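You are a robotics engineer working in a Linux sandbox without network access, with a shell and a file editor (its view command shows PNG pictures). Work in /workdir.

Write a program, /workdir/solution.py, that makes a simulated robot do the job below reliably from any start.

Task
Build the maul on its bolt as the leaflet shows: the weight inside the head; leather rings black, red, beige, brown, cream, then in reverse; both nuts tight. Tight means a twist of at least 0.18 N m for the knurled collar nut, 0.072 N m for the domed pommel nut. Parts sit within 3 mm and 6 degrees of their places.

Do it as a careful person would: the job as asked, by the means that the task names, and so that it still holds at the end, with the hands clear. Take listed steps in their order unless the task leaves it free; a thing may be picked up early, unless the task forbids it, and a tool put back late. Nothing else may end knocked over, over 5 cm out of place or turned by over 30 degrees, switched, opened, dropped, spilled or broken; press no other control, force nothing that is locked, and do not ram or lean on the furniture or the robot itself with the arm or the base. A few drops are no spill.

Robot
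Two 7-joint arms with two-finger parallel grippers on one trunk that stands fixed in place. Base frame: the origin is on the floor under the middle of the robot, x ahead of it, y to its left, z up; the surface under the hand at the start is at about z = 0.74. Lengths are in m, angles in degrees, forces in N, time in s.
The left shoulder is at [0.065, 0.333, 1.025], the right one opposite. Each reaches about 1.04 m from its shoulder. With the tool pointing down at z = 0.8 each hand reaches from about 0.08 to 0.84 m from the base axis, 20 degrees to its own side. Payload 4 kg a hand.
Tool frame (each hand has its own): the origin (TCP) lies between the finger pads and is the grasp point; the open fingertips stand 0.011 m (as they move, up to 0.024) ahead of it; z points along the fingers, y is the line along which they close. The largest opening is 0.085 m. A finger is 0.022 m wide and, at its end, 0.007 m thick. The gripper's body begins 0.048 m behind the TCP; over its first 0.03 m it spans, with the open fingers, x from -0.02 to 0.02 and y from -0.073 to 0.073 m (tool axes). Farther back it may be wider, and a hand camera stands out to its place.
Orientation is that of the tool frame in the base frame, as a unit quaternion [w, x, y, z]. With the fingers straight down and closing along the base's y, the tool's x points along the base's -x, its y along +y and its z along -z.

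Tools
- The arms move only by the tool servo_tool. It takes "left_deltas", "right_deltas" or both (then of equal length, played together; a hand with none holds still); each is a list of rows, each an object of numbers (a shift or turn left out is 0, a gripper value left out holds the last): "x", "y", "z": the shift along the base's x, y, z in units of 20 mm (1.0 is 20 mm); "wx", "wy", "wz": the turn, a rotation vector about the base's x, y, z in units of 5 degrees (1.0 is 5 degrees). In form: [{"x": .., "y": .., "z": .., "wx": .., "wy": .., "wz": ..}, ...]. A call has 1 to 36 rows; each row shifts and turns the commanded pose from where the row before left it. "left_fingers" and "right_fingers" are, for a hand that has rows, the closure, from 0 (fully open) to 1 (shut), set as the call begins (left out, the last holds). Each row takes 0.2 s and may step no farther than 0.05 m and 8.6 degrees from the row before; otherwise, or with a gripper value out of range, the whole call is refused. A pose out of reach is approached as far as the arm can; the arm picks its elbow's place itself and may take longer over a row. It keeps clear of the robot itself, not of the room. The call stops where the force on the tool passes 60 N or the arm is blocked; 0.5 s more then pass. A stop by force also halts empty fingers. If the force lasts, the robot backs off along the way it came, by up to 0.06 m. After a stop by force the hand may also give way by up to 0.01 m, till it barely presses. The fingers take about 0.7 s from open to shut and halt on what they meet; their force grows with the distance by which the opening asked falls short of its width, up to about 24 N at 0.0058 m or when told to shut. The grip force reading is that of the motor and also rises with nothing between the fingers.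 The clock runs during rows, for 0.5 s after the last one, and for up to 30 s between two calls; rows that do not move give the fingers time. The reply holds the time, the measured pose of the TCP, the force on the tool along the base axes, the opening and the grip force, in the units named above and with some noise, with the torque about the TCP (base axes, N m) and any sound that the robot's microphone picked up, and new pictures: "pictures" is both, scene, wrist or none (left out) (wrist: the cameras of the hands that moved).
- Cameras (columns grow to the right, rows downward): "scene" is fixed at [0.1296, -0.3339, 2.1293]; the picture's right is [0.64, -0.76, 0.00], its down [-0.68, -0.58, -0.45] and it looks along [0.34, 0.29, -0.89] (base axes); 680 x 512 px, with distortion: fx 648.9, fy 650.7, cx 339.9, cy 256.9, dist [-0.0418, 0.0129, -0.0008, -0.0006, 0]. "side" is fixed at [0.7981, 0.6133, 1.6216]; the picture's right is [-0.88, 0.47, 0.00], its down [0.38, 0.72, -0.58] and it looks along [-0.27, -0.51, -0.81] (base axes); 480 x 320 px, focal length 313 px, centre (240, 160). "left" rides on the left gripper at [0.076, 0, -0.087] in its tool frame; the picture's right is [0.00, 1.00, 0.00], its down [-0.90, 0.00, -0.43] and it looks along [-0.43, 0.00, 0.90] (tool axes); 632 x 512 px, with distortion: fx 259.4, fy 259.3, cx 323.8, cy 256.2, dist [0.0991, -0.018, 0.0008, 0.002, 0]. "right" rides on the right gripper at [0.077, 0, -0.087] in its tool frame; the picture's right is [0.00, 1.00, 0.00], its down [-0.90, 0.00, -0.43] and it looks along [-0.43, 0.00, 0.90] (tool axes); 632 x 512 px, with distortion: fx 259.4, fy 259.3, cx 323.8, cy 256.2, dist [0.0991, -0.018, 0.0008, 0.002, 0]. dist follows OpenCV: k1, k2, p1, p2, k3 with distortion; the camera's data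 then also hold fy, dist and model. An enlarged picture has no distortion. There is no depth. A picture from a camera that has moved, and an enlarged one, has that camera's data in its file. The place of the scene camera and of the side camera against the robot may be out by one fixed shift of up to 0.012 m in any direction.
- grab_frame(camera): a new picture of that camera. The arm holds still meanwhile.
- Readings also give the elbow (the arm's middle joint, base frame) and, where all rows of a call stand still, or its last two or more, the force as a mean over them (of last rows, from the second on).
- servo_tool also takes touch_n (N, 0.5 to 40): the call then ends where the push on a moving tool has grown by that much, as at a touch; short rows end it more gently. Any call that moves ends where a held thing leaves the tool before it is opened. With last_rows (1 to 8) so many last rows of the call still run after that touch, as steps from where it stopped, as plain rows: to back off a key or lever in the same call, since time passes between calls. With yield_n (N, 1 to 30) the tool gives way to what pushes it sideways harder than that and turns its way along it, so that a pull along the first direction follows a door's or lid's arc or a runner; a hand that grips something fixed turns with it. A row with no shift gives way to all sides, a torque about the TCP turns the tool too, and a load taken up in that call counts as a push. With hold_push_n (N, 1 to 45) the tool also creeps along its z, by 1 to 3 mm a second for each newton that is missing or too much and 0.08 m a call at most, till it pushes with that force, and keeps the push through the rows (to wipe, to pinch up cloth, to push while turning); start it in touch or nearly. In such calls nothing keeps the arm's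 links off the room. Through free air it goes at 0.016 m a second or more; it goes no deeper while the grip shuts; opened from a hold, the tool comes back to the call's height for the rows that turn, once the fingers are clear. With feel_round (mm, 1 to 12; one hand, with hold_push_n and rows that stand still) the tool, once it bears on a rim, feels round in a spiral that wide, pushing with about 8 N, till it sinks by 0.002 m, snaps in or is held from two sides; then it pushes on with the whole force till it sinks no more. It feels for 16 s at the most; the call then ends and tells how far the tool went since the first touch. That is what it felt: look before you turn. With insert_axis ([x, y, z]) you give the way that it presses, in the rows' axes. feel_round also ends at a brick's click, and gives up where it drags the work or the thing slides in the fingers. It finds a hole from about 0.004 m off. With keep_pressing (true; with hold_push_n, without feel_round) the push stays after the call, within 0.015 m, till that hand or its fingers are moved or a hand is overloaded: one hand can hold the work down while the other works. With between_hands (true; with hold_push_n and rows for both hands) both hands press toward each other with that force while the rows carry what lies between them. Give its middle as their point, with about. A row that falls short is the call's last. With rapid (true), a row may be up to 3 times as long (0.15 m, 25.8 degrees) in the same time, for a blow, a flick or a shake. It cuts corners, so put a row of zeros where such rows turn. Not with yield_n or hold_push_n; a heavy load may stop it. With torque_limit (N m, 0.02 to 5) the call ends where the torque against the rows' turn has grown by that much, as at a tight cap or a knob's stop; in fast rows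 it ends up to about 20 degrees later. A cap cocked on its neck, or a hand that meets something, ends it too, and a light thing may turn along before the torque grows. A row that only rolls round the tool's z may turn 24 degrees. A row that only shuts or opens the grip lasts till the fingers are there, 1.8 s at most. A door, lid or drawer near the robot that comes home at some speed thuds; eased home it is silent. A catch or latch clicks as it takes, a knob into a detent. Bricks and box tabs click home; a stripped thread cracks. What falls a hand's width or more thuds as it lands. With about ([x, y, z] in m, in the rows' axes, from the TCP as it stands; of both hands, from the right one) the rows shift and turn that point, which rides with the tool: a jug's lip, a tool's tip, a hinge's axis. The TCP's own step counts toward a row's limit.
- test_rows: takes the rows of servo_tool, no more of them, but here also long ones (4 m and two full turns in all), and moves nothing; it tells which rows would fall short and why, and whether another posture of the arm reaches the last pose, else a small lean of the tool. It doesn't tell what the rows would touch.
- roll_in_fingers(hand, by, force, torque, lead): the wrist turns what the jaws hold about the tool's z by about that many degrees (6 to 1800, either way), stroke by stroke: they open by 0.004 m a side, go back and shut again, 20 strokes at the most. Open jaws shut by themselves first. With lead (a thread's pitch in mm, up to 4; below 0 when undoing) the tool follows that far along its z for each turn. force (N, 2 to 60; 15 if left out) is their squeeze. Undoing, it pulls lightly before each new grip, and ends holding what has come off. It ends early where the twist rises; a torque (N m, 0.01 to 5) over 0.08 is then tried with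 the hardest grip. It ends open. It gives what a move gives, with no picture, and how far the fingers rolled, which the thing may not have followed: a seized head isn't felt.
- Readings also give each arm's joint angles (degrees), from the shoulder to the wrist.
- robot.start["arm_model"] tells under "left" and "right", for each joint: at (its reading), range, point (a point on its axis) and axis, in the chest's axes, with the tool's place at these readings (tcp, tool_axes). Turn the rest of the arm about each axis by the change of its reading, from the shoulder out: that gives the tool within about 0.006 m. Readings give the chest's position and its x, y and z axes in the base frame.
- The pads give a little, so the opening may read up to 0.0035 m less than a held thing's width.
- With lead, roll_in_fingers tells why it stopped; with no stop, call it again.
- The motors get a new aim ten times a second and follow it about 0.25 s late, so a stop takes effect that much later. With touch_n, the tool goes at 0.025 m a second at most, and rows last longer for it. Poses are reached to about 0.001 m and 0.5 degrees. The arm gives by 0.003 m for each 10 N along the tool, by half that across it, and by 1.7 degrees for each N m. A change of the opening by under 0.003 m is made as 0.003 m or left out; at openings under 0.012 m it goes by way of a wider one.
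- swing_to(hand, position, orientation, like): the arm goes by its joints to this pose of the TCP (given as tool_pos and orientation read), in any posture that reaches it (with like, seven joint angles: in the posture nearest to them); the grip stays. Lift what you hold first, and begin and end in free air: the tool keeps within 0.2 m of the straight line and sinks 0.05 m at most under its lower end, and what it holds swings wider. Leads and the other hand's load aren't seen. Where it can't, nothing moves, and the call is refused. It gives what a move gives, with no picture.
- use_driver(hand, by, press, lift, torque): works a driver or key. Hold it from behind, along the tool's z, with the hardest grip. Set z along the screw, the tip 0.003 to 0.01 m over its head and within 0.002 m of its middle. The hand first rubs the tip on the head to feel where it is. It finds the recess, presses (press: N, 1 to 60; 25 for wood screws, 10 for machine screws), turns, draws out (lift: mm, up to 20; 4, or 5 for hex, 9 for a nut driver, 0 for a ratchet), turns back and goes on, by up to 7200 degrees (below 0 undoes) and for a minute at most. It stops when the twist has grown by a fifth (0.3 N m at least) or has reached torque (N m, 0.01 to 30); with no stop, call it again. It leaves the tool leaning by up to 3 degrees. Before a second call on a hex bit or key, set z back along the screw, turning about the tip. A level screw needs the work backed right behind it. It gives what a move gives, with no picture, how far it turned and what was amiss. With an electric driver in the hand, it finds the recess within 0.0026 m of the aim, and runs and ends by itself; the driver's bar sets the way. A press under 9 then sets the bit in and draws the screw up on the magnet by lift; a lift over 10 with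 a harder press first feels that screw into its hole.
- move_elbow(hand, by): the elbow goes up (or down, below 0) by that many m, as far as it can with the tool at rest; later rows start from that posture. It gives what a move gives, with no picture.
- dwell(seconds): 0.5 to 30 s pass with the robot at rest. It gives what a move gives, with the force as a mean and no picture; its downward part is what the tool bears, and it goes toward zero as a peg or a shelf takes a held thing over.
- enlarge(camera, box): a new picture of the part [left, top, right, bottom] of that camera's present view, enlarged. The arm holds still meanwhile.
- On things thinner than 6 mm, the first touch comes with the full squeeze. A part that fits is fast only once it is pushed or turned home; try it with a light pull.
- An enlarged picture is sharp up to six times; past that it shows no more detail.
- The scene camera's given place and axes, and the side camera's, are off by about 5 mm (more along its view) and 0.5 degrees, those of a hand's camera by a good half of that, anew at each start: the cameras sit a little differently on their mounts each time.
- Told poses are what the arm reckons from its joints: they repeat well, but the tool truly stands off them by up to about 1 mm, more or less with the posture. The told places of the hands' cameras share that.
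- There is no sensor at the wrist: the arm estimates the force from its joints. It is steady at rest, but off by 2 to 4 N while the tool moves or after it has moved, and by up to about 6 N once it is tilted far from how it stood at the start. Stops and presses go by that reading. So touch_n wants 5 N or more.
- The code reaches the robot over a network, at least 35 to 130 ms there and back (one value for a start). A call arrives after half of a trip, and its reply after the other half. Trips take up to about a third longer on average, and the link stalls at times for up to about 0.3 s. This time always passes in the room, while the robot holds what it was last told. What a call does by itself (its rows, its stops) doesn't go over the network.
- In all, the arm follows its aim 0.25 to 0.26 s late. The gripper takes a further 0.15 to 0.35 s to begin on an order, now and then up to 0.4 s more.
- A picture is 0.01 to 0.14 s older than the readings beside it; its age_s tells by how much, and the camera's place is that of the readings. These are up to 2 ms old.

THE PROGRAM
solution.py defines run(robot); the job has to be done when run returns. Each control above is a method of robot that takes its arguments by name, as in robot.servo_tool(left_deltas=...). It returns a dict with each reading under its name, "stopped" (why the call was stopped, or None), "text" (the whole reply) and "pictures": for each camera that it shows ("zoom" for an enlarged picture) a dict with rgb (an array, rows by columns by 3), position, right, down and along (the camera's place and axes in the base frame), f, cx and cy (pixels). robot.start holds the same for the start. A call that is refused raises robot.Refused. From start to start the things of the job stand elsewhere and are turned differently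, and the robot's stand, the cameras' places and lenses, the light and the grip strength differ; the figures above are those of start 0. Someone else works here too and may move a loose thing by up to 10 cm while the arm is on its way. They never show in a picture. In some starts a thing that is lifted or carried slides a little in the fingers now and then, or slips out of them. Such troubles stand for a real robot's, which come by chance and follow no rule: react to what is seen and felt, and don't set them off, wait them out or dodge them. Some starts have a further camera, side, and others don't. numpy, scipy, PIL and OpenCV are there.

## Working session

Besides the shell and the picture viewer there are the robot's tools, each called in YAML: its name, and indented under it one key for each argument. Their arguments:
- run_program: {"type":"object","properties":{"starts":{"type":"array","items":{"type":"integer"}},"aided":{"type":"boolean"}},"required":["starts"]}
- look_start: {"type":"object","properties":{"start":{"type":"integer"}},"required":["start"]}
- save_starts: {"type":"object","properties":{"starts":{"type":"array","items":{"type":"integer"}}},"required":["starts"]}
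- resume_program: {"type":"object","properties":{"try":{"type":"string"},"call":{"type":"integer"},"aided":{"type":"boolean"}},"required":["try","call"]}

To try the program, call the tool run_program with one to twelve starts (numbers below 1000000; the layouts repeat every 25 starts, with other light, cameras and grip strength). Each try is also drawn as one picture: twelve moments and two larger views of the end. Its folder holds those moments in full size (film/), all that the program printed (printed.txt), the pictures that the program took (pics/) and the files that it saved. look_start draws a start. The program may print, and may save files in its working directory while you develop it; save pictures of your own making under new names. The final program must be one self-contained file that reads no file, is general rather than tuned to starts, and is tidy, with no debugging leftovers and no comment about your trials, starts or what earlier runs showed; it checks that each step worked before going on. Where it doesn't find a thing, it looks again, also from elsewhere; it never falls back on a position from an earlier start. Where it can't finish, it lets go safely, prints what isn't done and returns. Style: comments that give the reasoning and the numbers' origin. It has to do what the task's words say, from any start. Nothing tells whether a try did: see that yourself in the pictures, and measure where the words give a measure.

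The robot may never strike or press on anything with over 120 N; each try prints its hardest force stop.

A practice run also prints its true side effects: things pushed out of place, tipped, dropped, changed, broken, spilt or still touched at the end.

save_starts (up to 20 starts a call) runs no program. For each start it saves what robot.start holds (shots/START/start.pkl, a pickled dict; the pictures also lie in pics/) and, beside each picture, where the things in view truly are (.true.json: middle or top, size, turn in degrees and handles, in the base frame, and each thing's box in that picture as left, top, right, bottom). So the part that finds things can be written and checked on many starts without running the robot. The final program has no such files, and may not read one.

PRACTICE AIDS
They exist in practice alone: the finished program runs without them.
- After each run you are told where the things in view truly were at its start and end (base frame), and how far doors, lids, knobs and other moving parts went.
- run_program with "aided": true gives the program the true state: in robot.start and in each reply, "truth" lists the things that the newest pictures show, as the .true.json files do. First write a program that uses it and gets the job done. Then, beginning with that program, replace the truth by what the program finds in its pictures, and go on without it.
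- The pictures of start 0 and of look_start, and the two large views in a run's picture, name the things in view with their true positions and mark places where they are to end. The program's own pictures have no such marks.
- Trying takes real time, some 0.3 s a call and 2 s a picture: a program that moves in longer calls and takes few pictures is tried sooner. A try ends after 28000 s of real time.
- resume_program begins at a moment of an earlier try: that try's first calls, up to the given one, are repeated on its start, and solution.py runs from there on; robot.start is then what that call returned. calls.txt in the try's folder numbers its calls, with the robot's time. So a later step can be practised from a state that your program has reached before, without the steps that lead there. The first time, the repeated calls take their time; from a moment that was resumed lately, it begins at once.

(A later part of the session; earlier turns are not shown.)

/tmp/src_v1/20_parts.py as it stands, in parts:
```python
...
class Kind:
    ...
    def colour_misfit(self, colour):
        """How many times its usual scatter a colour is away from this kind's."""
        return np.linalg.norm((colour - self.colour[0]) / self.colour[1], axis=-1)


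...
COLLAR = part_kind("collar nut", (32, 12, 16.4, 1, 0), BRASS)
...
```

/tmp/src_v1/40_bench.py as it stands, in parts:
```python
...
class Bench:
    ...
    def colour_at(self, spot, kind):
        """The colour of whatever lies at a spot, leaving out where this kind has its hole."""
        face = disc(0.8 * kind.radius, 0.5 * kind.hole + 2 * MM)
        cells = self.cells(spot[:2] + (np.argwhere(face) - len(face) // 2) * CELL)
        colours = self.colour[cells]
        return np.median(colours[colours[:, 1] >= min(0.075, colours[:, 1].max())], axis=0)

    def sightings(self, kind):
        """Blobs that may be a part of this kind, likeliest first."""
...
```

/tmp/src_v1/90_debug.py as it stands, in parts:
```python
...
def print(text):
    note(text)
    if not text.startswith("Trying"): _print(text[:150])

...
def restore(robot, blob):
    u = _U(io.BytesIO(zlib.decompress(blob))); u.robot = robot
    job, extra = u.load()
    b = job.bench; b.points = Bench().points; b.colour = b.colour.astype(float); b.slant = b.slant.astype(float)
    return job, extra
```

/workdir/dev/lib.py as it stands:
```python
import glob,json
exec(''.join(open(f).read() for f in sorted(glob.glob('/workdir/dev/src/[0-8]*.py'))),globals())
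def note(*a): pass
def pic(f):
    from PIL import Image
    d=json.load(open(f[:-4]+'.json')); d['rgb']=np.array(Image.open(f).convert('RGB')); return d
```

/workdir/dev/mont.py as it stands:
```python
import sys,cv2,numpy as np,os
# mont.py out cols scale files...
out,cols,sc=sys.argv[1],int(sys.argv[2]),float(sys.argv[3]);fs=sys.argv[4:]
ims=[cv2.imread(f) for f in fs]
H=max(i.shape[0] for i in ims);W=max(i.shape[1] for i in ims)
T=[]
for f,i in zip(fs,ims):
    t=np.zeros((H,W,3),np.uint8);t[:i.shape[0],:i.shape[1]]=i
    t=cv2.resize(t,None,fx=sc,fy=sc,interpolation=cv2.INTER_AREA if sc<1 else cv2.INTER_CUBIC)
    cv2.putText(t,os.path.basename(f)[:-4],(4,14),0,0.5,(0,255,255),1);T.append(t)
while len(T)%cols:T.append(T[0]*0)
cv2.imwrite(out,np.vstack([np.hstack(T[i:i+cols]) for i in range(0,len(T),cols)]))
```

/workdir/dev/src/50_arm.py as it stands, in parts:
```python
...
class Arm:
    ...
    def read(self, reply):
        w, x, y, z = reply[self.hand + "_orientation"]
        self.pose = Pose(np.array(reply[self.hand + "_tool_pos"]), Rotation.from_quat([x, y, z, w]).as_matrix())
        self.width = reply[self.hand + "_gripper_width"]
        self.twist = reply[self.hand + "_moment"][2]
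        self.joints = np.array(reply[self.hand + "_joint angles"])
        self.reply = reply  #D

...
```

run_program:
  starts: [1,3,4,12,14,16,22,23]
  aided: true

```text
start 1: the program ran to its end; ended at 343 s after 232 calls; force stops 0; side effects: none; picture: runs/028_start1/film.png
truly, at the start (base frame, m): brass head plate middle [0.625, 0.375, 0.759], turned -90.0 degrees; nylon head middle [0.734, 0.385, 0.774], turned -5.0 degrees; brass head plate middle [0.715, 0.295, 0.759], turned -90.0 degrees; steel weight middle [0.726, 0.188, 0.774], turned -1.0 degrees; black leather ring middle [0.484, -0.122, 0.751], turned -131.0 degrees; red leather ring middle [0.457, 0.331, 0.745], turned -33.0 degrees; beige leather ring middle [0.659, -0.129, 0.753], turned -95.0 degrees; brown leather ring middle [0.652, 0.255, 0.753], turned -137.0 degrees; cream leather ring middle [0.646, -0.253, 0.753], turned -41.0 degrees; cream leather ring middle [0.537, 0.403, 0.753], turned -61.0 degrees; brown leather ring middle [0.492, -0.362, 0.751], turned 125.0 degrees; beige leather ring middle [0.619, -0.367, 0.751], turned -148.0 degrees; red leather ring middle [0.333, -0.101, 0.745], turned -67.0 degrees; black leather ring middle [0.375, 0.375, 0.745], turned -39.0 degrees; butt washer middle [0.625, -0.315, 0.758], turned -90.0 degrees; knurled collar nut middle [0.571, 0.171, 0.754], turned -89.0 degrees
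truly, at the end (base frame, m): brass head plate middle [0.625, 0.03, 0.767], turned -123.0 degrees; nylon head middle [0.626, 0.031, 0.796], turned -37.0 degrees; brass head plate middle [0.625, 0.03, 0.825], turned -110.0 degrees; steel weight middle [0.626, 0.03, 0.796], turned -18.0 degrees; black leather ring middle [0.484, -0.122, 0.751], turned -131.0 degrees; red leather ring middle [0.457, 0.331, 0.745], turned -33.0 degrees; beige leather ring middle [0.659, -0.129, 0.753], turned -95.0 degrees; brown leather ring middle [0.652, 0.255, 0.753], turned -137.0 degrees; cream leather ring middle [0.646, -0.253, 0.753], turned -41.0 degrees; cream leather ring middle [0.537, 0.403, 0.753], turned -61.0 degrees; brown leather ring middle [0.492, -0.362, 0.751], turned 125.0 degrees; beige leather ring middle [0.619, -0.367, 0.751], turned -148.0 degrees; red leather ring middle [0.333, -0.101, 0.745], turned -67.0 degrees; black leather ring middle [0.375, 0.375, 0.745], turned -39.0 degrees; butt washer middle [0.625, -0.315, 0.758], turned -90.0 degrees; knurled collar nut middle [0.571, 0.171, 0.754], turned -89.0 degrees
Stopped: no collar nut is to be found. Not on the bolt: collar nut, black ring, red ring, beige ring, brown ring, cream ring, cream ring, brown ring,

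start 3: the program ran to its end; ended at 174 s after 126 calls; force stops 0; side effects: none; picture: runs/028_start3/film.png
truly, at the start (base frame, m): brass head plate middle [0.627, 0.222, 0.759], turned -89.0 degrees; nylon head middle [0.741, 0.243, 0.774], turned -122.0 degrees; brass head plate middle [0.718, 0.144, 0.759], turned -89.0 degrees; steel weight middle [0.634, -0.03, 0.755], turned -178.0 degrees; black leather ring middle [0.419, -0.351, 0.745], turned 161.0 degrees; red leather ring middle [0.449, 0.141, 0.745], turned 63.0 degrees; beige leather ring middle [0.707, -0.368, 0.753], turned -10.0 degrees; brown leather ring middle [0.571, 0.084, 0.753], turned -2.0 degrees; cream leather ring middle [0.616, -0.377, 0.753], turned -144.0 degrees; cream leather ring middle [0.527, 0.206, 0.753], turned 27.0 degrees; brown leather ring middle [0.56, -0.499, 0.753], turned 140.0 degrees; beige leather ring middle [0.586, -0.291, 0.753], turned -55.0 degrees; red leather ring middle [0.494, -0.513, 0.751], turned -86.0 degrees; black leather ring middle [0.426, 0.027, 0.745], turned 129.0 degrees; butt washer middle [0.625, -0.465, 0.758], turned -90.0 degrees; knurled collar nut middle [0.615, 0.158, 0.754], turned 90.0 degrees
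truly, at the end (base frame, m): brass head plate middle [0.627, 0.222, 0.759], turned -89.0 degrees; nylon head middle [0.741, 0.243, 0.774], turned -122.0 degrees; brass head plate middle [0.718, 0.144, 0.759], turned -89.0 degrees; steel weight middle [0.634, -0.03, 0.755], turned -178.0 degrees; black leather ring middle [0.419, -0.351, 0.745], turned 161.0 degrees; red leather ring middle [0.449, 0.141, 0.745], turned 63.0 degrees; beige leather ring middle [0.707, -0.368, 0.753], turned -10.0 degrees; brown leather ring middle [0.571, 0.084, 0.753], turned -2.0 degrees; cream leather ring middle [0.616, -0.377, 0.753], turned -144.0 degrees; cream leather ring middle [0.527, 0.206, 0.753], turned 27.0 degrees; brown leather ring middle [0.56, -0.499, 0.753], turned 140.0 degrees; beige leather ring middle [0.586, -0.291, 0.753], turned -55.0 degrees; red leather ring middle [0.494, -0.513, 0.751], turned -86.0 degrees; black leather ring middle [0.426, 0.027, 0.745], turned 129.0 degrees; butt washer middle [0.625, -0.465, 0.758], turned -90.0 degrees; knurled collar nut middle [0.615, 0.158, 0.754], turned 90.0 degrees
Stopped: no steel weight is to be found. Not on the bolt: brass plate, steel weight, nylon head, brass plate, collar nut, black ring, red ring, beige

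start 4: the program ran to its end; ended at 1400 s after 886 calls; force stops 0; side effects: none; picture: runs/028_start4/film.png
truly, at the start (base frame, m): brass head plate middle [0.725, 0.275, 0.759], turned -90.0 degrees; nylon head middle [0.815, 0.275, 0.774], turned -90.0 degrees; brass head plate middle [0.815, 0.195, 0.759], turned -90.0 degrees; steel weight middle [0.747, 0.136, 0.774], turned -19.0 degrees; black leather ring middle [0.594, -0.208, 0.751], turned 72.0 degrees; red leather ring middle [0.621, 0.312, 0.753], turned -79.0 degrees; beige leather ring middle [0.729, -0.366, 0.753], turned 176.0 degrees; brown leather ring middle [0.689, 0.123, 0.753], turned 37.0 degrees; cream leather ring middle [0.661, -0.444, 0.753], turned -131.0 degrees; cream leather ring middle [0.66, 0.198, 0.753], turned 93.0 degrees; brown leather ring middle [0.656, -0.386, 0.753], turned 87.0 degrees; beige leather ring middle [0.753, -0.205, 0.751], turned -29.0 degrees; red leather ring middle [0.529, -0.261, 0.745], turned -149.0 degrees; black leather ring middle [0.522, 0.124, 0.745], turned 40.0 degrees; butt washer middle [0.725, -0.415, 0.758], turned -90.0 degrees; knurled collar nut middle [0.725, 0.195, 0.754], turned -90.0 degrees
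truly, at the end (base frame, m): brass head plate middle [0.724, -0.07, 0.767], turned -112.0 degrees; nylon head middle [0.724, -0.069, 0.796], turned -116.0 degrees; brass head plate middle [0.724, -0.069, 0.825], turned -111.0 degrees; steel weight middle [0.724, -0.069, 0.796], turned -36.0 degrees; black leather ring middle [0.725, -0.07, 0.935], turned 0.0 degrees; red leather ring middle [0.725, -0.07, 0.925], turned -114.0 degrees; beige leather ring middle [0.725, -0.07, 0.865], turned -102.0 degrees; brown leather ring middle [0.725, -0.07, 0.875], turned 26.0 degrees; cream leather ring middle [0.725, -0.07, 0.895], turned -56.0 degrees; cream leather ring middle [0.725, -0.07, 0.885], turned 74.0 degrees; brown leather ring middle [0.725, -0.07, 0.905], turned 126.0 degrees; beige leather ring middle [0.725, -0.07, 0.915], turned -59.0 degrees; red leather ring middle [0.725, -0.07, 0.855], turned 161.0 degrees; black leather ring middle [0.725, -0.07, 0.845], turned 34.0 degrees; butt washer middle [0.725, -0.07, 0.942], turned -63.0 degrees; knurled collar nut middle [0.725, -0.07, 0.834], turned -122.0 degrees
Stopped: the pommel nut lies where no hand gets at it. Not on the bolt: pommel nut.

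start 12: the program ran to its end; ended at 1770 s after 949 calls; force stops 0; side effects: none; picture: runs/028_start12/film.png
truly, at the start (base frame, m): brass head plate middle [0.625, 0.325, 0.759], turned -90.0 degrees; nylon head middle [0.752, 0.377, 0.771], turned -2.0 degrees; brass head plate middle [0.715, 0.245, 0.759], turned -90.0 degrees; steel weight middle [0.708, 0.087, 0.755], turned 179.0 degrees; black leather ring middle [0.384, -0.277, 0.745], turned 93.0 degrees; red leather ring middle [0.522, 0.307, 0.753], turned -133.0 degrees; beige leather ring middle [0.703, -0.182, 0.753], turned 157.0 degrees; brown leather ring middle [0.638, 0.138, 0.753], turned 134.0 degrees; cream leather ring middle [0.648, -0.171, 0.753], turned 0.0 degrees; cream leather ring middle [0.449, 0.243, 0.745], turned -84.0 degrees; brown leather ring middle [0.479, -0.165, 0.75], turned 51.0 degrees; beige leather ring middle [0.567, -0.351, 0.753], turned -154.0 degrees; red leather ring middle [0.486, -0.244, 0.752], turned 67.0 degrees; black leather ring middle [0.493, 0.164, 0.753], turned 99.0 degrees; butt washer middle [0.625, -0.365, 0.758], turned -90.0 degrees; knurled collar nut middle [0.626, 0.266, 0.754], turned -116.0 degrees
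truly, at the end (base frame, m): brass head plate middle [0.626, -0.02, 0.825], turned 158.0 degrees; nylon head middle [0.626, -0.019, 0.796], turned -7.0 degrees; brass head plate middle [0.625, -0.02, 0.767], turned -129.0 degrees; steel weight middle [0.626, -0.02, 0.796], turned 17.0 degrees; black leather ring middle [0.625, -0.02, 0.845], turned 42.0 degrees; red leather ring middle [0.625, -0.02, 0.925], turned -99.0 degrees; beige leather ring middle [0.625, -0.02, 0.915], turned -177.0 degrees; brown leather ring middle [0.625, -0.02, 0.875], turned 118.0 degrees; cream leather ring middle [0.625, -0.02, 0.895], turned 15.0 degrees; cream leather ring middle [0.625, -0.02, 0.885], turned -44.0 degrees; brown leather ring middle [0.625, -0.02, 0.905], turned -46.0 degrees; beige leather ring middle [0.625, -0.02, 0.865], turned -123.0 degrees; red leather ring middle [0.625, -0.02, 0.855], turned 140.0 degrees; black leather ring middle [0.625, -0.02, 0.935], turned 92.0 degrees; butt washer middle [0.625, -0.02, 0.942], turned -44.0 degrees; knurled collar nut middle [0.625, -0.02, 0.834], turned 138.0 degrees
The maul is built and both nuts are tight.

start 14: the program ran to its end; ended at 1207 s after 786 calls; force stops 0; side effects: maul collar is still touched; picture: runs/028_start14/film.png
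truly, at the start (base frame, m): brass head plate middle [0.675, 0.175, 0.759], turned -90.0 degrees; nylon head middle [0.765, 0.175, 0.774], turned -90.0 degrees; brass head plate middle [0.765, 0.095, 0.759], turned -90.0 degrees; steel weight middle [0.792, -0.018, 0.774], turned 92.0 degrees; black leather ring middle [0.423, -0.49, 0.745], turned 160.0 degrees; red leather ring middle [0.445, -0.012, 0.745], turned -141.0 degrees; beige leather ring middle [0.744, -0.443, 0.753], turned 165.0 degrees; brown leather ring middle [0.636, 0.003, 0.753], turned -15.0 degrees; cream leather ring middle [0.705, -0.311, 0.753], turned -143.0 degrees; cream leather ring middle [0.56, -0.014, 0.753], turned -143.0 degrees; brown leather ring middle [0.486, -0.316, 0.745], turned -82.0 degrees; beige leather ring middle [0.668, -0.379, 0.753], turned -89.0 degrees; red leather ring middle [0.566, -0.437, 0.753], turned 3.0 degrees; black leather ring middle [0.508, 0.071, 0.745], turned 52.0 degrees; butt washer middle [0.675, -0.515, 0.758], turned -90.0 degrees; knurled collar nut middle [0.706, 0.007, 0.754], turned -31.0 degrees
truly, at the end (base frame, m): brass head plate middle [0.675, -0.171, 0.767], turned -117.0 degrees; nylon head middle [0.675, -0.171, 0.796], turned -117.0 degrees; brass head plate middle [0.675, -0.171, 0.825], turned -106.0 degrees; steel weight middle [0.675, -0.171, 0.796], turned 78.0 degrees; black leather ring middle [0.423, -0.49, 0.745], turned 160.0 degrees; red leather ring middle [0.445, -0.012, 0.745], turned -141.0 degrees; beige leather ring middle [0.744, -0.443, 0.753], turned 165.0 degrees; brown leather ring middle [0.636, 0.003, 0.753], turned -15.0 degrees; cream leather ring middle [0.705, -0.311, 0.753], turned -143.0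 degrees; cream leather ring middle [0.56, -0.014, 0.753], turned -143.0 degrees; brown leather ring middle [0.486, -0.316, 0.745], turned -82.0 degrees; beige leather ring middle [0.668, -0.379, 0.753], turned -89.0 degrees; red leather ring middle [0.566, -0.437, 0.753], turned 3.0 degrees; black leather ring middle [0.508, 0.071, 0.745], turned 52.0 degrees; butt washer middle [0.675, -0.515, 0.758], turned -90.0 degrees; knurled collar nut middle [0.398, -0.511, 1.025], turned 113.0 degrees
Stopped: the collar nut would not go on. Not on the bolt: collar nut, black ring, red ring, beige ring, brown ring, cream ring, cream ring, brown ring

start 16: the program ran to its end; ended at 791 s after 501 calls; force stops 0; side effects: none; picture: runs/028_start16/film.png
truly, at the start (base frame, m): brass head plate middle [0.633, 0.186, 0.759], turned -91.0 degrees; nylon head middle [0.708, 0.22, 0.774], turned -57.0 degrees; brass head plate middle [0.722, 0.105, 0.759], turned -91.0 degrees; steel weight middle [0.726, -0.01, 0.774], turned 39.0 degrees; black leather ring middle [0.454, -0.388, 0.745], turned -172.0 degrees; red leather ring middle [0.397, 0.149, 0.745], turned 74.0 degrees; beige leather ring middle [0.753, -0.458, 0.753], turned -142.0 degrees; brown leather ring middle [0.632, 0.051, 0.753], turned -23.0 degrees; cream leather ring middle [0.725, -0.398, 0.753], turned -123.0 degrees; cream leather ring middle [0.473, 0.089, 0.745], turned 3.0 degrees; brown leather ring middle [0.517, -0.335, 0.753], turned 146.0 degrees; beige leather ring middle [0.684, -0.456, 0.753], turned 57.0 degrees; red leather ring middle [0.393, -0.469, 0.745], turned -114.0 degrees; black leather ring middle [0.492, 0.021, 0.751], turned -106.0 degrees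; butt washer middle [0.626, -0.508, 0.758], turned -92.0 degrees; knurled collar nut middle [0.57, 0.097, 0.754], turned 91.0 degrees
truly, at the end (base frame, m): brass head plate middle [0.625, -0.17, 0.825], turned -126.0 degrees; nylon head middle [0.625, -0.17, 0.796], turned -73.0 degrees; brass head plate middle [0.625, -0.17, 0.767], turned -128.0 degrees; steel weight middle [0.625, -0.169, 0.796], turned -14.0 degrees; black leather ring middle [0.454, -0.388, 0.745], turned -172.0 degrees; red leather ring middle [0.397, 0.149, 0.745], turned 74.0 degrees; beige leather ring middle [0.753, -0.458, 0.753], turned -142.0 degrees; brown leather ring middle [0.632, 0.051, 0.753], turned -23.0 degrees; cream leather ring middle [0.725, -0.398, 0.753], turned -123.0 degrees; cream leather ring middle [0.473, 0.089, 0.745], turned 3.0 degrees; brown leather ring middle [0.517, -0.335, 0.753], turned 146.0 degrees; beige leather ring middle [0.684, -0.456, 0.753], turned 57.0 degrees; red leather ring middle [0.393, -0.469, 0.745], turned -114.0 degrees; black leather ring middle [0.492, 0.021, 0.751], turned -106.0 degrees; butt washer middle [0.626, -0.508, 0.758], turned -92.0 degrees; knurled collar nut middle [0.625, -0.17, 0.834], turned 54.0 degrees
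Stopped: the collar nut would not go on. Not on the bolt: collar nut, black ring, red ring, beige ring, brown ring, cream ring, cream ring, brown ring

start 22: the program ran to its end; ended at 1530 s after 797 calls; force stops 0; side effects: none; picture: runs/028_start22/film.png
truly, at the start (base frame, m): brass head plate middle [0.625, 0.325, 0.759], turned -90.0 degrees; nylon head middle [0.698, 0.386, 0.771], turned 175.0 degrees; brass head plate middle [0.715, 0.245, 0.759], turned -90.0 degrees; steel weight middle [0.685, 0.184, 0.774], turned 59.0 degrees; black leather ring middle [0.439, -0.245, 0.745], turned 58.0 degrees; red leather ring middle [0.377, 0.131, 0.745], turned -28.0 degrees; beige leather ring middle [0.591, -0.312, 0.753], turned 145.0 degrees; brown leather ring middle [0.623, 0.238, 0.753], turned -120.0 degrees; cream leather ring middle [0.691, -0.376, 0.753], turned -31.0 degrees; cream leather ring middle [0.333, 0.195, 0.745], turned 76.0 degrees; brown leather ring middle [0.38, -0.258, 0.745], turned -87.0 degrees; beige leather ring middle [0.612, -0.189, 0.753], turned 44.0 degrees; red leather ring middle [0.486, -0.186, 0.751], turned -156.0 degrees; black leather ring middle [0.396, 0.348, 0.745], turned -28.0 degrees; butt washer middle [0.625, -0.365, 0.758], turned -90.0 degrees; knurled collar nut middle [0.621, 0.111, 0.751], turned 109.0 degrees
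truly, at the end (base frame, m): brass head plate middle [0.624, -0.02, 0.767], turned -135.0 degrees; nylon head middle [0.625, -0.019, 0.796], turned 111.0 degrees; brass head plate middle [0.625, -0.019, 0.825], turned -127.0 degrees; steel weight middle [0.625, -0.019, 0.796], turned 25.0 degrees; black leather ring middle [0.624, -0.02, 0.845], turned 26.0 degrees; red leather ring middle [0.625, -0.019, 0.855], turned 47.0 degrees; beige leather ring middle [0.625, -0.019, 0.865], turned 175.0 degrees; brown leather ring middle [0.625, -0.02, 0.875], turned -130.0 degrees; cream leather ring middle [0.625, -0.019, 0.885], turned 4.0 degrees; cream leather ring middle [0.625, -0.019, 0.895], turned 147.0 degrees; brown leather ring middle [0.625, -0.019, 0.905], turned -145.0 degrees; beige leather ring middle [0.625, -0.019, 0.915], turned 59.0 degrees; red leather ring middle [0.625, -0.019, 0.925], turned -172.0 degrees; black leather ring middle [0.625, -0.019, 0.935], turned -138.0 degrees; butt washer middle [0.625, -0.019, 0.942], turned -62.0 degrees; knurled collar nut middle [0.625, -0.02, 0.834], turned 96.0 degrees
The maul is built and both nuts are tight.

start 23: the program ran to its end; ended at 1708 s after 1041 calls; force stops 0; side effects: maul pommel is still touched; picture: runs/028_start23/film.png
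truly, at the start (base frame, m): brass head plate middle [0.675, 0.375, 0.759], turned -90.0 degrees; nylon head middle [0.765, 0.375, 0.774], turned -90.0 degrees; brass head plate middle [0.765, 0.295, 0.759], turned -90.0 degrees; steel weight middle [0.802, 0.198, 0.774], turned 53.0 degrees; black leather ring middle [0.551, -0.281, 0.753], turned 13.0 degrees; red leather ring middle [0.499, 0.17, 0.745], turned -68.0 degrees; beige leather ring middle [0.753, -0.181, 0.753], turned -57.0 degrees; brown leather ring middle [0.675, 0.215, 0.753], turned -90.0 degrees; cream leather ring middle [0.691, -0.247, 0.753], turned -117.0 degrees; cream leather ring middle [0.604, 0.181, 0.753], turned 129.0 degrees; brown leather ring middle [0.537, -0.196, 0.751], turned -114.0 degrees; beige leather ring middle [0.617, -0.359, 0.753], turned 91.0 degrees; red leather ring middle [0.484, -0.125, 0.745], turned -159.0 degrees; black leather ring middle [0.533, 0.354, 0.75], turned -113.0 degrees; butt washer middle [0.68, -0.324, 0.758], turned -89.0 degrees; knurled collar nut middle [0.626, 0.277, 0.754], turned -103.0 degrees
truly, at the end (base frame, m): brass head plate middle [0.675, 0.029, 0.825], turned -121.0 degrees; nylon head middle [0.676, 0.029, 0.796], turned -120.0 degrees; brass head plate middle [0.675, 0.029, 0.767], turned -127.0 degrees; steel weight middle [0.676, 0.029, 0.796], turned 37.0 degrees; black leather ring middle [0.675, 0.029, 0.935], turned 38.0 degrees; red leather ring middle [0.675, 0.03, 0.855], turned -22.0 degrees; beige leather ring middle [0.675, 0.03, 0.865], turned -35.0 degrees; brown leather ring middle [0.675, 0.03, 0.875], turned -122.0 degrees; cream leather ring middle [0.675, 0.03, 0.895], turned -93.0 degrees;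 cream leather ring middle [0.675, 0.03, 0.885], turned 114.0 degrees; brown leather ring middle [0.675, 0.03, 0.905], turned 125.0 degrees; beige leather ring middle [0.675, 0.03, 0.915], turned 120.0 degrees; red leather ring middle [0.675, 0.03, 0.925], turned 148.0 degrees; black leather ring middle [0.675, 0.03, 0.845], turned -180.0 degrees; butt washer middle [0.675, 0.03, 0.942], turned -56.0 degrees; knurled collar nut middle [0.675, 0.029, 0.834], turned -151.0 degrees
Stopped: the pommel nut would not go on. Not on the bolt: pommel nut.
```

```bash
cd /workdir/runs; for s in 1 3 4 12 14 16 22 23; do echo "--- $s"; grep -E "Trying|Stopped|=====" 028_start$s/log.txt | awk '/=====/{st=$2; next} {c[st": "$0]++; if(c[st": "$0]==1) o[++n]=st": "$0} END{for(i=1;i<=n;i++) print c[o[i]]"x", o[i]}' | cut -c1-130; done
```

```text
--- 1
1x 4: Stopped: no collar nut is to be found. Not on the bolt: collar nut, black ring, red ring, beige ring, brown ring, cream ring
--- 3
1x : Stopped: no steel weight is to be found. Not on the bolt: brass plate, steel weight, nylon head, brass plate, collar nut, bla
--- 4
1x 12: Trying again: the beige ring slipped out of the fingers.
1x 16: Stopped: the pommel nut lies where no hand gets at it. Not on the bolt: pommel nut.
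--- 12
1x 2: Trying again: the nylon head is no longer where it was.
1x 2: Trying again: the nylon head slipped out of the fingers.
1x 2: Trying again: there is no room round the nylon head.
--- 14
2x 2: Trying again: the nylon head is no longer where it was.
2x 2: Trying again: the left arm did not get to where it was sent.
10x 4: Trying again: the hand has no room at the bolt.
2x 4: Trying again: the collar nut slipped out of the fingers.
1x 4: Stopped: the collar nut would not go on. Not on the bolt: collar nut, black ring, red ring, beige ring, brown ring, cream ri
--- 16
1x 1: Trying again: the steel weight slipped out of the fingers.
1x 2: Trying again: the nylon head slipped out of the fingers.
11x 4: Trying again: the hand has no room at the bolt.
1x 4: Stopped: the collar nut would not go on. Not on the bolt: collar nut, black ring, red ring, beige ring, brown ring, cream ri
--- 22
1x 5: Trying again: the fingers shut to 0.0 mm on the black ring.
--- 23
1x 10: Trying again: there is no room round the cream ring.
1x 12: Trying again: the fingers shut to 0.0 mm on the beige ring.
12x 16: Trying again: the hand has no room at the bolt.
1x 16: Stopped: the pommel nut would not go on. Not on the bolt: pommel nut.
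```

```bash
cd /workdir/runs; grep -h "^identify" 028_start*/log.txt | python3 -c "
import sys,re,collections,numpy as np
D=collections.defaultdict(list)
for l in sys.stdin:
    m=re.match(r'identify (\w+ \w+) \[.*?\] (\S+) (\S+) \{err (\S+) (\S+) (\S+) tilt (\S+).*colour \[(.*)\]',l)
    if not m: continue
    e=np.array([float(m[i]) for i in (4,5,6)])
    if np.hypot(e[0],e[1])<8: D[m[1]].append([float(m[3])]+[float(x) for x in m[8].split()])
np.set_printoptions(precision=2,suppress=True,linewidth=200)
for k,v in D.items():
    v=np.array(v); print(k,len(v),'score',np.percentile(v[:,0],[0,20,50]),'col mean',v[:,1:].mean(0).round(),'min',v[:,1:].min(0).round(),'max',v[:,1:].max(0).round())
"
```

```text
nylon head 22 score [0.52 0.63 0.65] col mean [49. 21. 13.] min [40. 16. 10.] max [70. 22. 20.]
steel weight 16 score [0.37 0.63 0.73] col mean [ 3. 19. 17.] min [-17.  18.  13.] max [11. 20. 19.]
brass plate 14 score [0.58 0.6  0.64] col mean [ 34.  33. -51.] min [ 10.  19. -67.] max [ 52.  43. -17.]
collar nut 16 score [0.6  0.63 0.67] col mean [ 29.  33. -40.] min [-36.  20. -57.] max [60. 40.  6.]
black ring 10 score [0.73 0.76 0.79] col mean [-74.  23.  11.] min [-86.  22.  10.] max [-64.  25.  14.]
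red ring 10 score [0.77 0.78 0.79] col mean [-66.  99.   7.] min [-77.  91.   5.] max [-54. 108.  10.]
beige ring 10 score [0.66 0.71 0.72] col mean [ 16.  38. -15.] min [ 12.  34. -20.] max [ 22.  42. -12.]
brown ring 8 score [0.76 0.78 0.8 ] col mean [-56.  59. -11.] min [-63.  58. -17.] max [-49.  62.  -8.]
cream ring 9 score [0.61 0.67 0.68] col mean [40. 23.  5.] min [30. 20.  1.] max [51. 26.  9.]
butt washer 4 score [0.57 0.57 0.57] col mean [40. 20. 18.] min [31. 17. 12.] max [54. 22. 22.]
```

```bash
cd /workdir/runs; sed -n '/===== 4/,$p' 028_start1/log.txt | grep -v "miss \[" | cut -c1-170 | head -24; echo; grep -v "miss \[" 028_start3/log.txt | cut -c1-170 | head -30; echo;  sed -n '/===== 16/,$p' 028_start4/log.txt | grep -v "miss \[" | cut -c1-170 | head
```

```text
===== 4 collar nut 241.6 43.2
checkpoint 4 step t 241.6
identify collar nut [714.7 305.5 764.2] 86.7 0.349 {err 143.7 134.5 10.2 tilt 0 yaw -89.0} colour [10.2 36.8 -11.1]
identify collar nut [708.4 305.8 764.3] 84.9 0.363 {err 137.4 134.8 10.3 tilt 0 yaw -89.0} colour [11.9 37.1 -10.9]
identify collar nut [718.8 -154.2 764.0] 52.5 0.297 {err 147.8 -325.2 10.0 tilt 0 yaw -89.0} colour [-21.3 39.7 -46.4]
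identify collar nut [659.7 -126.9 754.0] 0 0.317 {err 88.7 -297.9 -0.0 tilt 0 yaw -89.0} colour [17.4 38.4 -13.5]
identify collar nut [620.7 -363.1 749.5] 9.43 0.345 {err 49.7 -534.1 -4.5 tilt 0 yaw -89.0} colour [12.4 41.1 -19.9]
identify collar nut [619.4 370.0 764.2] 85.9 0.33 {err 48.4 199.0 10.2 tilt 0 yaw -89.0} colour [15.2 35.6 -7.9]
Stopped: no collar nut is to be found. Not on the bolt: collar nut, black ring, red ring, beige ring, brown ring, cream ring, cream ring, brown ring, beige ring, red ring

calib left [0.5 -0.6 1.8] 0.514
calib left [0.4 -0.6 1.7] 0.421
calib right [1.4 0.2 -2.3] 0.569
calib right [1.4 0.2 -2.3] 0.464
jig [0.628 -0.118 0.748] wall -0.746
posture [8.6 -0.2 -12.6 107.4 4.9 61.7 -22.9] [21.2 -0.6 0.0 107.8 4.9 61.7 -23.0]
tip [625.9 -119.2 955.5] 0.892
tip [626.0 -119.4 955.5] 0.922
tip [626.6 -119.7 955.5] 0.947
tip [626.8 -119.8 955.5] 0.819
identify nylon head [744.2 244.2 774.1] 0 0.63 {err 3.2 1.2 0.1 tilt 0 yaw -122.0} colour [44.8 22.0 12.3]
identify steel weight [614.0 -381.8 777.6] 22.8 0.19 {err -20.0 -351.8 22.6 tilt 90 yaw -178.0} colour [31.0 22.3 8.2]
identify steel weight [623.7 -465.9 776.4] 11.4 0.219 {err -10.3 -435.9 21.4 tilt 90 yaw -178.0} colour [38.2 21.1 14.7]
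identify steel weight [519.0 208.8 765.5] 86.7 0.198 {err -115.0 238.8 10.5 tilt 90 yaw -178.0} colour [31.5 22.3 9.3]
identify steel weight [424.0 -351.3 767.7] 7.93 0.247 {err -210.0 -321.3 12.7 tilt 90 yaw -178.0} colour [-63.2 19.3 10.4]
identify steel weight [669.8 -81.6 758.4] 81.6 0.347 {err 35.8 -51.6 3.4 tilt 90 yaw -178.0} colour [-21.2 18.4 16.3]
identify steel weight [635.2 -8.6 755.6] 89.8 0.408 {err 1.2 21.4 0.6 tilt 90 yaw -178.0} colour [-17.9 18.3 13.8]
identify steel weight [588.3 -83.8 757.0] 85.2 0.359 {err -45.7 -53.8 2.0 tilt 90 yaw -178.0} colour [-18.5 17.6 15.1]
identify steel weight [428.2 29.8 767.5] 6.86 0.212 {err -205.8 59.8 12.5 tilt 90 yaw -178.0} colour [-65.3 20.5 9.9]
identify steel weight [663.3 -159.4 765.6] 89.3 0.292 {err 29.3 -129.4 10.6 tilt 90 yaw -178.0} colour [-17.4 17.3 15.3]
posture [-6.3 -0.1 19.4 107.4 -5.9 61.7 28.0] [-25.5 0.6 -0.1 106.6 -5.8 62.1 27.7]
identify steel weight [621.2 164.7 777.0] 16.1 0.371 {err -12.8 194.7 22.0 tilt 90 yaw -178.0} colour [34.7 22.7 -5.9]
posture [-12.1 0.1 13.5 107.1 -5.9 61.9 28.0] [-25.5 0.6 -0.1 106.6 -5.8 62.1 27.7]
identify steel weight [634.4 -32.4 763.8] 69.9 0.366 {err 0.4 -2.4 8.8 tilt 90 yaw -178.0} colour [-16.9 19.0 12.9]
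identify steel weight [586.7 -161.5 765.1] 88.4 0.303 {err -47.3 -131.5 10.1 tilt 90 yaw -178.0} colour [-12.5 17.2 15.3]
posture [-13.1 0.4 12.6 106.7 -5.9 62.3 27.9] [-25.5 0.6 -0.1 106.6 -5.8 62.1 27.7]
Stopped: no steel weight is to be found. Not on the bolt: brass plate, steel weight, nylon head, brass plate, collar nut, black ring, red ring, beige ring, brown ring, cr

===== 16 pommel nut 1204.3 1277.5
checkpoint 16 step t 1277.5
identify pommel nut [839.0 -391.2 758.8] 6.58 0.823  colour [-7.9 43.6 -63.9]
identify pommel nut [727.4 270.7 765.2] 71.0 0.262  colour [11.7 37.8 -12.8]
identify pommel nut [815.8 199.2 763.4] 91.4 0.293  colour [15.9 38.1 -11.9]
identify pommel nut [730.6 -414.5 763.5] 90.6 0.252  colour [-10.7 20.5 13.8]
identify pommel nut [764.8 -18.7 756.4] 81.3 0.265  colour [-23.0 19.2 16.2]
identify pommel nut [683.3 -23.7 764.8] 112.5 0.247  colour [-27.2 19.4 16.4]
identify pommel nut [683.6 -118.7 766.0] 86.8 0.258  colour [-9.8 19.4 16.6]
Stopped: the pommel nut lies where no hand gets at it. Not on the bolt: pommel nut.
```

```bash
cd /workdir; cat > dev/ck.py <<'E'
from lib import *
import pickle,io,zlib
exec(open('/workdir/dev/src/90_debug.py').read().split('import pickle')[1].split('\n',1)[1])
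def note(*a): pass
def load(run,step,tag='step'):
    return restore(None,open(f'/workdir/runs/{run}/ck_{step:02d}_{tag}.bin','rb').read())[0]
def mapimg(b,sc=1.6):
    c=b.colour; g=np.exp(c[...,0])*90; im=np.dstack([g*np.exp(c[...,1]-.15),g,g*np.exp(c[...,2]-.1)]).clip(0,255).astype(np.uint8)
    im[b.slant>=90]=0
    im2=im.copy(); im2[b.thing]=(255,0,255); im2[b.fixed]=(80,80,80)
    x=slice(80,420); y=slice(120,780)
    return cv2.resize(np.vstack([im[x,y][::-1,::-1],im2[x,y][::-1,::-1]]),None,fx=sc,fy=sc,interpolation=cv2.INTER_NEAREST)
E
cd dev; OMP_NUM_THREADS=1 python3 - <<'E'
from ck import *
j=load('028_start1',4); b=j.bench
cv2.imwrite('../view/m.png',mapimg(b,1.4)[...,::-1])
s=np.array([.571,.171,.748]); print(b.colour_at(s,COLLAR), COLLAR.colour_misfit(b.colour_at(s,COLLAR)))
print(np.round(b.sightings(COLLAR),3))
E
ls ../runs/028_start3/pics | head -80 | tr '\n' ' '
```

```text
[ 0.45507812  0.29284668 -0.40698242] 1.3313494636637007
[[ 0.626  0.378  0.748]
 [ 0.724 -0.162  0.748]
 [ 0.622 -0.364  0.748]
 [ 0.57   0.172  0.748]
 [ 0.662 -0.132  0.748]
 [ 0.648 -0.256  0.748]
 [ 0.536  0.408  0.748]
 [ 0.654  0.256  0.748]
 [ 0.494 -0.358  0.748]
 [ 0.628 -0.32   0.748]
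 [ 0.376  0.376  0.748]
 [ 0.73   0.296  0.748]
 [ 0.706  0.3    0.748]
 [ 0.668 -0.014  0.748]
 [ 0.484 -0.12   0.748]
 [ 0.67   0.08   0.748]
 [ 0.584  0.08   0.748]
 [ 0.584 -0.018  0.748]
 [ 0.336 -0.096  0.748]
 [ 0.458  0.332  0.748]
 [ 0.886 -0.22   0.748]]
000_left.json 000_left.png 000_right.json 000_right.png 000_scene.json 000_scene.png 000_side.json 000_side.png 001_left.json 001_left.png 002_right.json 002_right.png 009_zoom.json 009_zoom.png 012_zoom.json 012_zoom.png 013_left.json 013_left.png 016_left.json 016_left.png 019_zoom.json 019_zoom.png 022_zoom.json 022_zoom.png 024_right.json 024_right.png 026_right.json 026_right.png 030_right.json 030_right.png 033_zoom.json 033_zoom.png 035_zoom.json 035_zoom.png 041_left.json 041_left.png 044_zoom.json 044_zoom.png 046_zoom.json 046_zoom.png 050_left.json 050_left.png 051_zoom.json 051_zoom.png 055_right.json 055_right.png 056_zoom.json 056_zoom.png 057_zoom.json 057_zoom.png 061_left.json 061_left.png 062_zoom.json 062_zoom.png 066_right.json 066_right.png 067_zoom.json 067_zoom.png 071_left.json 071_left.png 072_zoom.json 072_zoom.png 075_left.json 075_left.png 076_zoom.json 076_zoom.png 077_zoom.json 077_zoom.png 081_right.json 081_right.png 084_left.json 084_left.png 085_zoom.json 085_zoom.png 088_left.json 088_left.png 092_right.json 092_right.png 094_right.json 094_right.png 
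```

View /workdir/view/m.png

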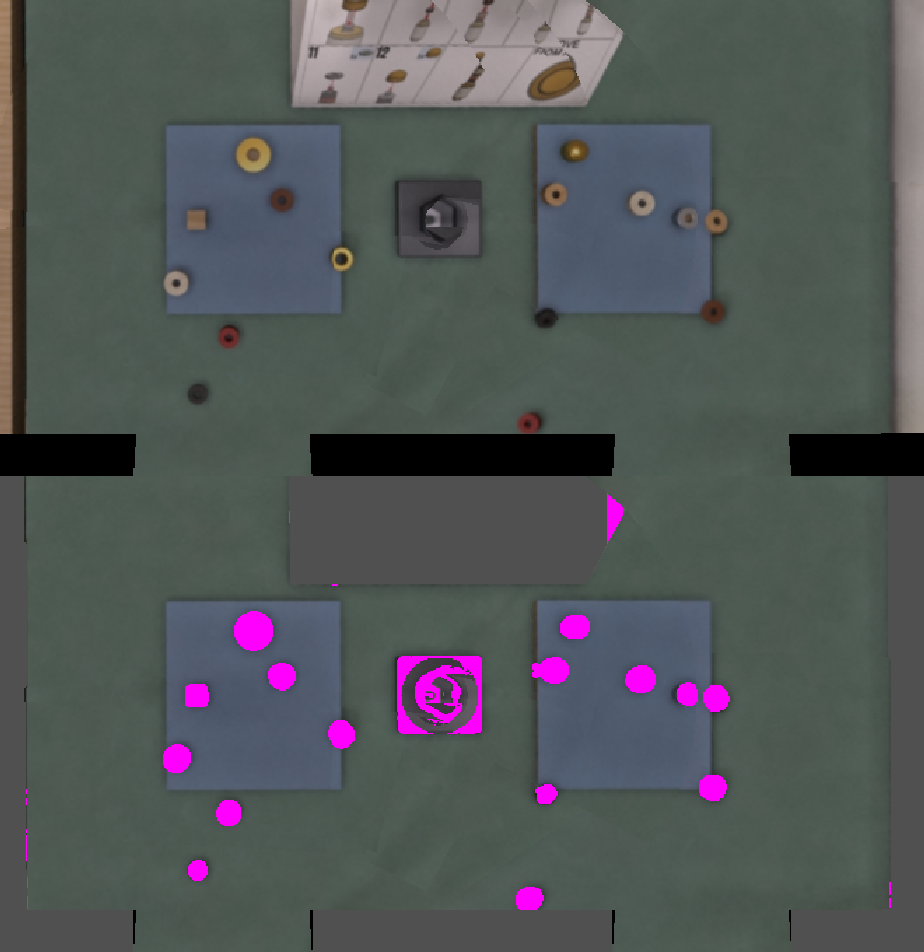

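```bash
cd /workdir; python3 dev/mont.py view/m.png 3 0.7 runs/028_start3/pics/{041_left,075_left,076_zoom,072_zoom}.png $(ls runs/028_start3/pics/1[01]*_zoom.png | head -2); ls runs/028_start3/pics/ | tail -24 | grep png | tr '\n' ' '
```

```text
121_right.png 124_left.png 127_left.png 130_right.png 133_right.png 135_right.png 139_left.png 140_zoom.png 142_left.png 145_right.png 146_zoom.png 150_left.png 
```

View /workdir/view/m.png

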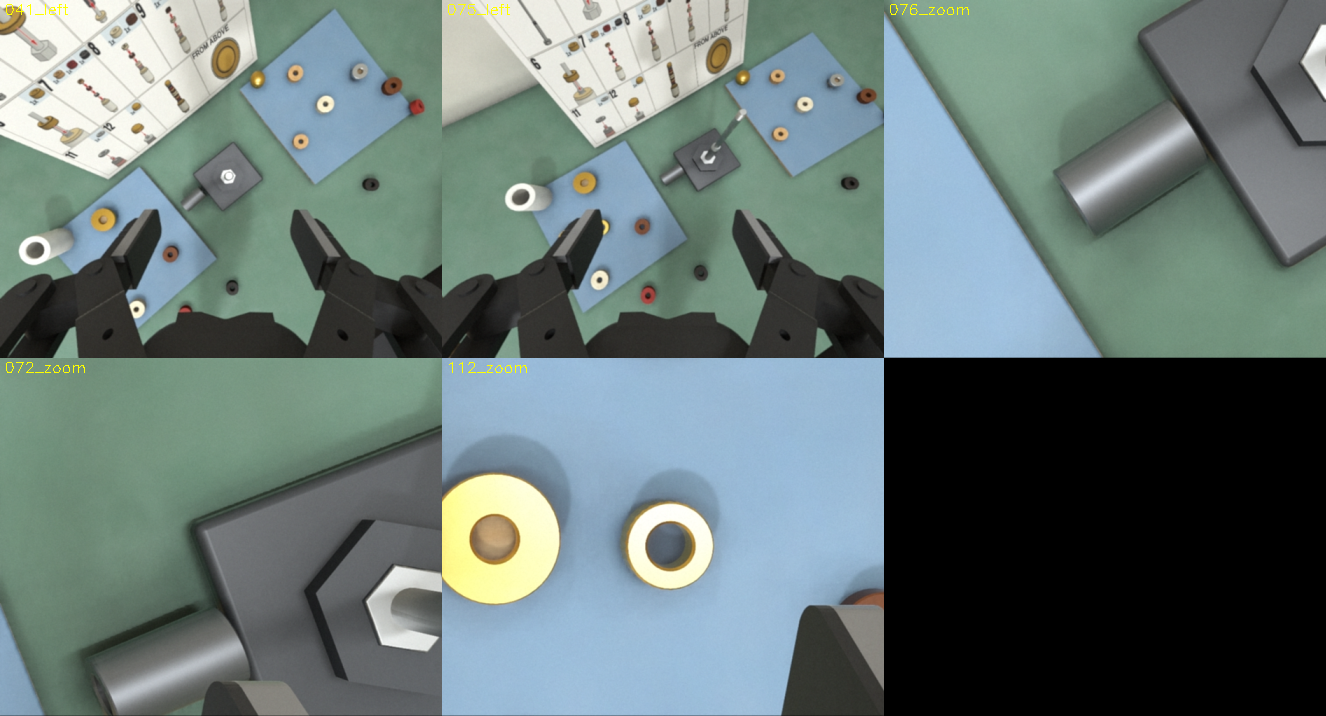

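```bash
cd /workdir/runs; sed -n '/===== 4/,$p' 028_start16/log.txt | grep -v "miss \[" | cut -c1-170 | head -34; echo; sed -n '/===== 2/,/===== 3/p' 028_start14/log.txt | grep -v "miss \[" | cut -c1-170 | head -30
```

```text
===== 4 collar nut 292.7 45.2
checkpoint 4 step t 292.7
identify collar nut [595.2 -391.5 754.0] 0 0.284 {err 25.2 -488.5 -0.0 tilt 0 yaw 91.0} colour [-26.2 40.1 -54.0]
identify collar nut [682.3 -455.7 753.9] 0 0.248 {err 112.3 -552.7 -0.1 tilt 0 yaw 91.0} colour [12.9 37.6 -14.0]
identify collar nut [752.4 -457.7 746.0] 0 0.293 {err 182.4 -554.7 -8.0 tilt 0 yaw 91.0} colour [22.3 39.5 -16.8]
identify collar nut [568.6 96.4 754.1] 0 0.776 {err -1.4 -0.6 0.1 tilt 0 yaw 91.0} colour [37.0 34.4 -43.9]
closer [570.1 98.2 754.4] 0 0.791 {err 0.1 1.2 0.4 tilt 0 yaw 91.0}
final [570.1 98.2 754.4] 0 0.791 {err 0.1 1.2 0.4 tilt 0 yaw 91.0}
grasp left az 0 lean 50 roll 2.78e-17 overhang -1.5
in hand [-0.1 0.0 0.3] 50.1 0.797 w 0.0316 {err 0.2 1.4 0.9 tilt 0 yaw 91.0}
line up [0.0 0.0 0.0] 50.1 0.854 tip [0.0 0.0 0.0] 0.949
  lowered 956.5 short 0 F [-0.3 -0.3 0.5] {err -13.9 21.2 -17.0 tilt 0 yaw 59.0}
  lowered 849.0 short 0 F [0.5 -0.3 0.0] {err -14.3 21.1 -123.7 tilt 0 yaw 59.0}
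  lowered 845.0 short 0 F [1.3 -0.7 2.0] {err -14.5 20.7 -126.8 tilt 0 yaw 59.0}
checkpoint 4 screw t 340.8
left STOP stopped in row 4 (left hand): the torque grew by the amount asked; the commanded pose is now the measured one [0.623 -0.158 0.865] [-0.7 1.0 1.7]
stroke 0 z 846.0 20.8 False 42 M 0.11
stroke 6 z 843.4 90.0 True 42 M -0.05
stroke 12 z 840.4 89.8 True 42 M 0.08
left STOP stopped in row 5 (left hand): the torque grew by the amount asked; the commanded pose is now the measured one [0.621 -0.165 0.861] [0.9 -1.6 0.2]
stroke 14 z 839.7 32.0 False 42 M 0.1
left STOP stopped in row 4 (left hand): the torque grew by the amount asked; the commanded pose is now the measured one [0.619 -0.165 0.861] [1.4 -0.4 1.3]
stroke 16 z 839.5 26.0 False 42 M 0.02
stroke 18 z 838.8 90.1 True 42 M -0.18
left STOP stopped in row 4 (left hand): the torque grew by the amount asked; the commanded pose is now the measured one [0.619 -0.167 0.858] [1.1 -0.1 0.6]
stroke 22 z 837.2 15.5 False 42 M 0.04
left STOP stopped in row 4 (left hand): the torque grew by the amount asked; the commanded pose is now the measured one [0.619 -0.167 0.858] [0.2 0.3 1.5]
stroke 24 z 837.0 15.8 False 42 M -0.02
stroke 30 z 834.4 89.9 True 42 M 0.06
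left STOP stopped in row 8 (left hand): the torque grew by the amount asked; the commanded pose is now the measured one [0.623 -0.165 0.856] [0.000 -0.400 0.800]
stroke 31 z 834.1 53.0 False 42 M 0.01
left STOP stopped in row 12 (left hand): the torque grew by the amount asked; the commanded pose is now the measured one [0.626 -0.162 0.855] [-0.4 0.9 -0.2]
stroke 33 z 834.0 84.8 False 42 M 0.11
left STOP stopped in row 3 (left hand): the torque grew by the amount asked; the commanded pose is now the measured one [0.620 -0.166 0.855] [1.5 -0.2 1.2]

===== 2 nylon head 167.8 47.8
checkpoint 2 step t 167.8
identify nylon head [765.8 173.7 774.3] 0 0.524 {err 0.8 -1.3 0.3 tilt 0 yaw -90.0} colour [46.7 22.3 11.3]
closer [765.0 174.5 775.1] 0 0.505 {err -0.0 -0.5 1.1 tilt 0 yaw -90.0}
closer [764.4 174.4 774.3] 0 0.289 {err -0.6 -0.6 0.3 tilt 0 yaw -90.0}
Trying again: the nylon head is no longer where it was.
identify nylon head [765.9 173.8 774.3] 0 0.53 {err 0.9 -1.2 0.3 tilt 0 yaw -90.0} colour [46.3 22.2 11.1]
closer [764.6 174.5 775.1] 0 0.509 {err -0.4 -0.5 1.1 tilt 0 yaw -90.0}
closer [764.6 174.6 774.3] 0 0.275 {err -0.4 -0.4 0.3 tilt 0 yaw -90.0}
Trying again: the nylon head is no longer where it was.
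identify nylon head [766.0 173.6 774.3] 0 0.526 {err 1.0 -1.4 0.3 tilt 0 yaw -90.0} colour [46.5 22.2 11.1]
closer [764.7 174.5 775.0] 0 0.536 {err -0.3 -0.5 1.0 tilt 0 yaw -90.0}
closer [764.4 174.2 775.4] 0 0.436 {err -0.6 -0.8 1.4 tilt 0 yaw -90.0}
  foot 749.9 748.0
final [764.4 174.2 775.4] 0 0.438 {err -0.6 -0.8 1.4 tilt 0 yaw -90.0}
grasp left az 0 lean 50 roll 1.39e-17 overhang -21.5
in hand [0.2 0.8 1.2] 49.9 0.721 w 0.0515 {err -0.4 -0.2 2.0 tilt 0 yaw -91.0}
line up [-0.0 0.0 0.1] 49.9 0.719 tip [0.1 -0.0 0.0] 0.89
  lowered 976.5 short 0 F [-2.1 0.0 -0.6] {err -27.0 23.7 -14.8 tilt 0 yaw -117.0}
  lowered 869.0 short 0 F [-1.3 0.5 0.9] {err -26.7 23.7 -123.0 tilt 0 yaw -117.0}
  lowered 861.0 short 0 F [-1.1 0.6 0.1] {err -26.5 23.3 -131.7 tilt 0 yaw -117.0}
  lowered 851.0 short 0 F [-1.5 -2.2 -0.9] {err -26.2 23.3 -140.9 tilt 0 yaw -117.0}
  lowered 843.0 short 0 F [-3.0 -0.1 -0.6] {err -26.3 23.7 -148.9 tilt 0 yaw -117.0}
  lowered 796.7 short 0 F [-0.7 0.3 2.9] {err -26.5 23.6 -193.8 tilt 0 yaw -117.0}
on bolt [0.4 -1.2 3.2] 0.66 {err 0.7 -0.9 3.2 tilt 0 yaw -117.0}
on bolt [-0.0 -0.6 2.8] 0.663 {err 0.2 -0.4 2.8 tilt 0 yaw -117.0}
Trying again: the left arm did not get to where it was sent.
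on bolt [-0.1 -1.4 3.1] 0.666 {err -0.8 -1.1 3.1 tilt 0 yaw -117.0}
Trying again: the left arm did not get to where it was sent.
on bolt [0.2 -1.0 2.4] 0.667 {err -0.5 -0.7 2.4 tilt 0 yaw -117.0}
```

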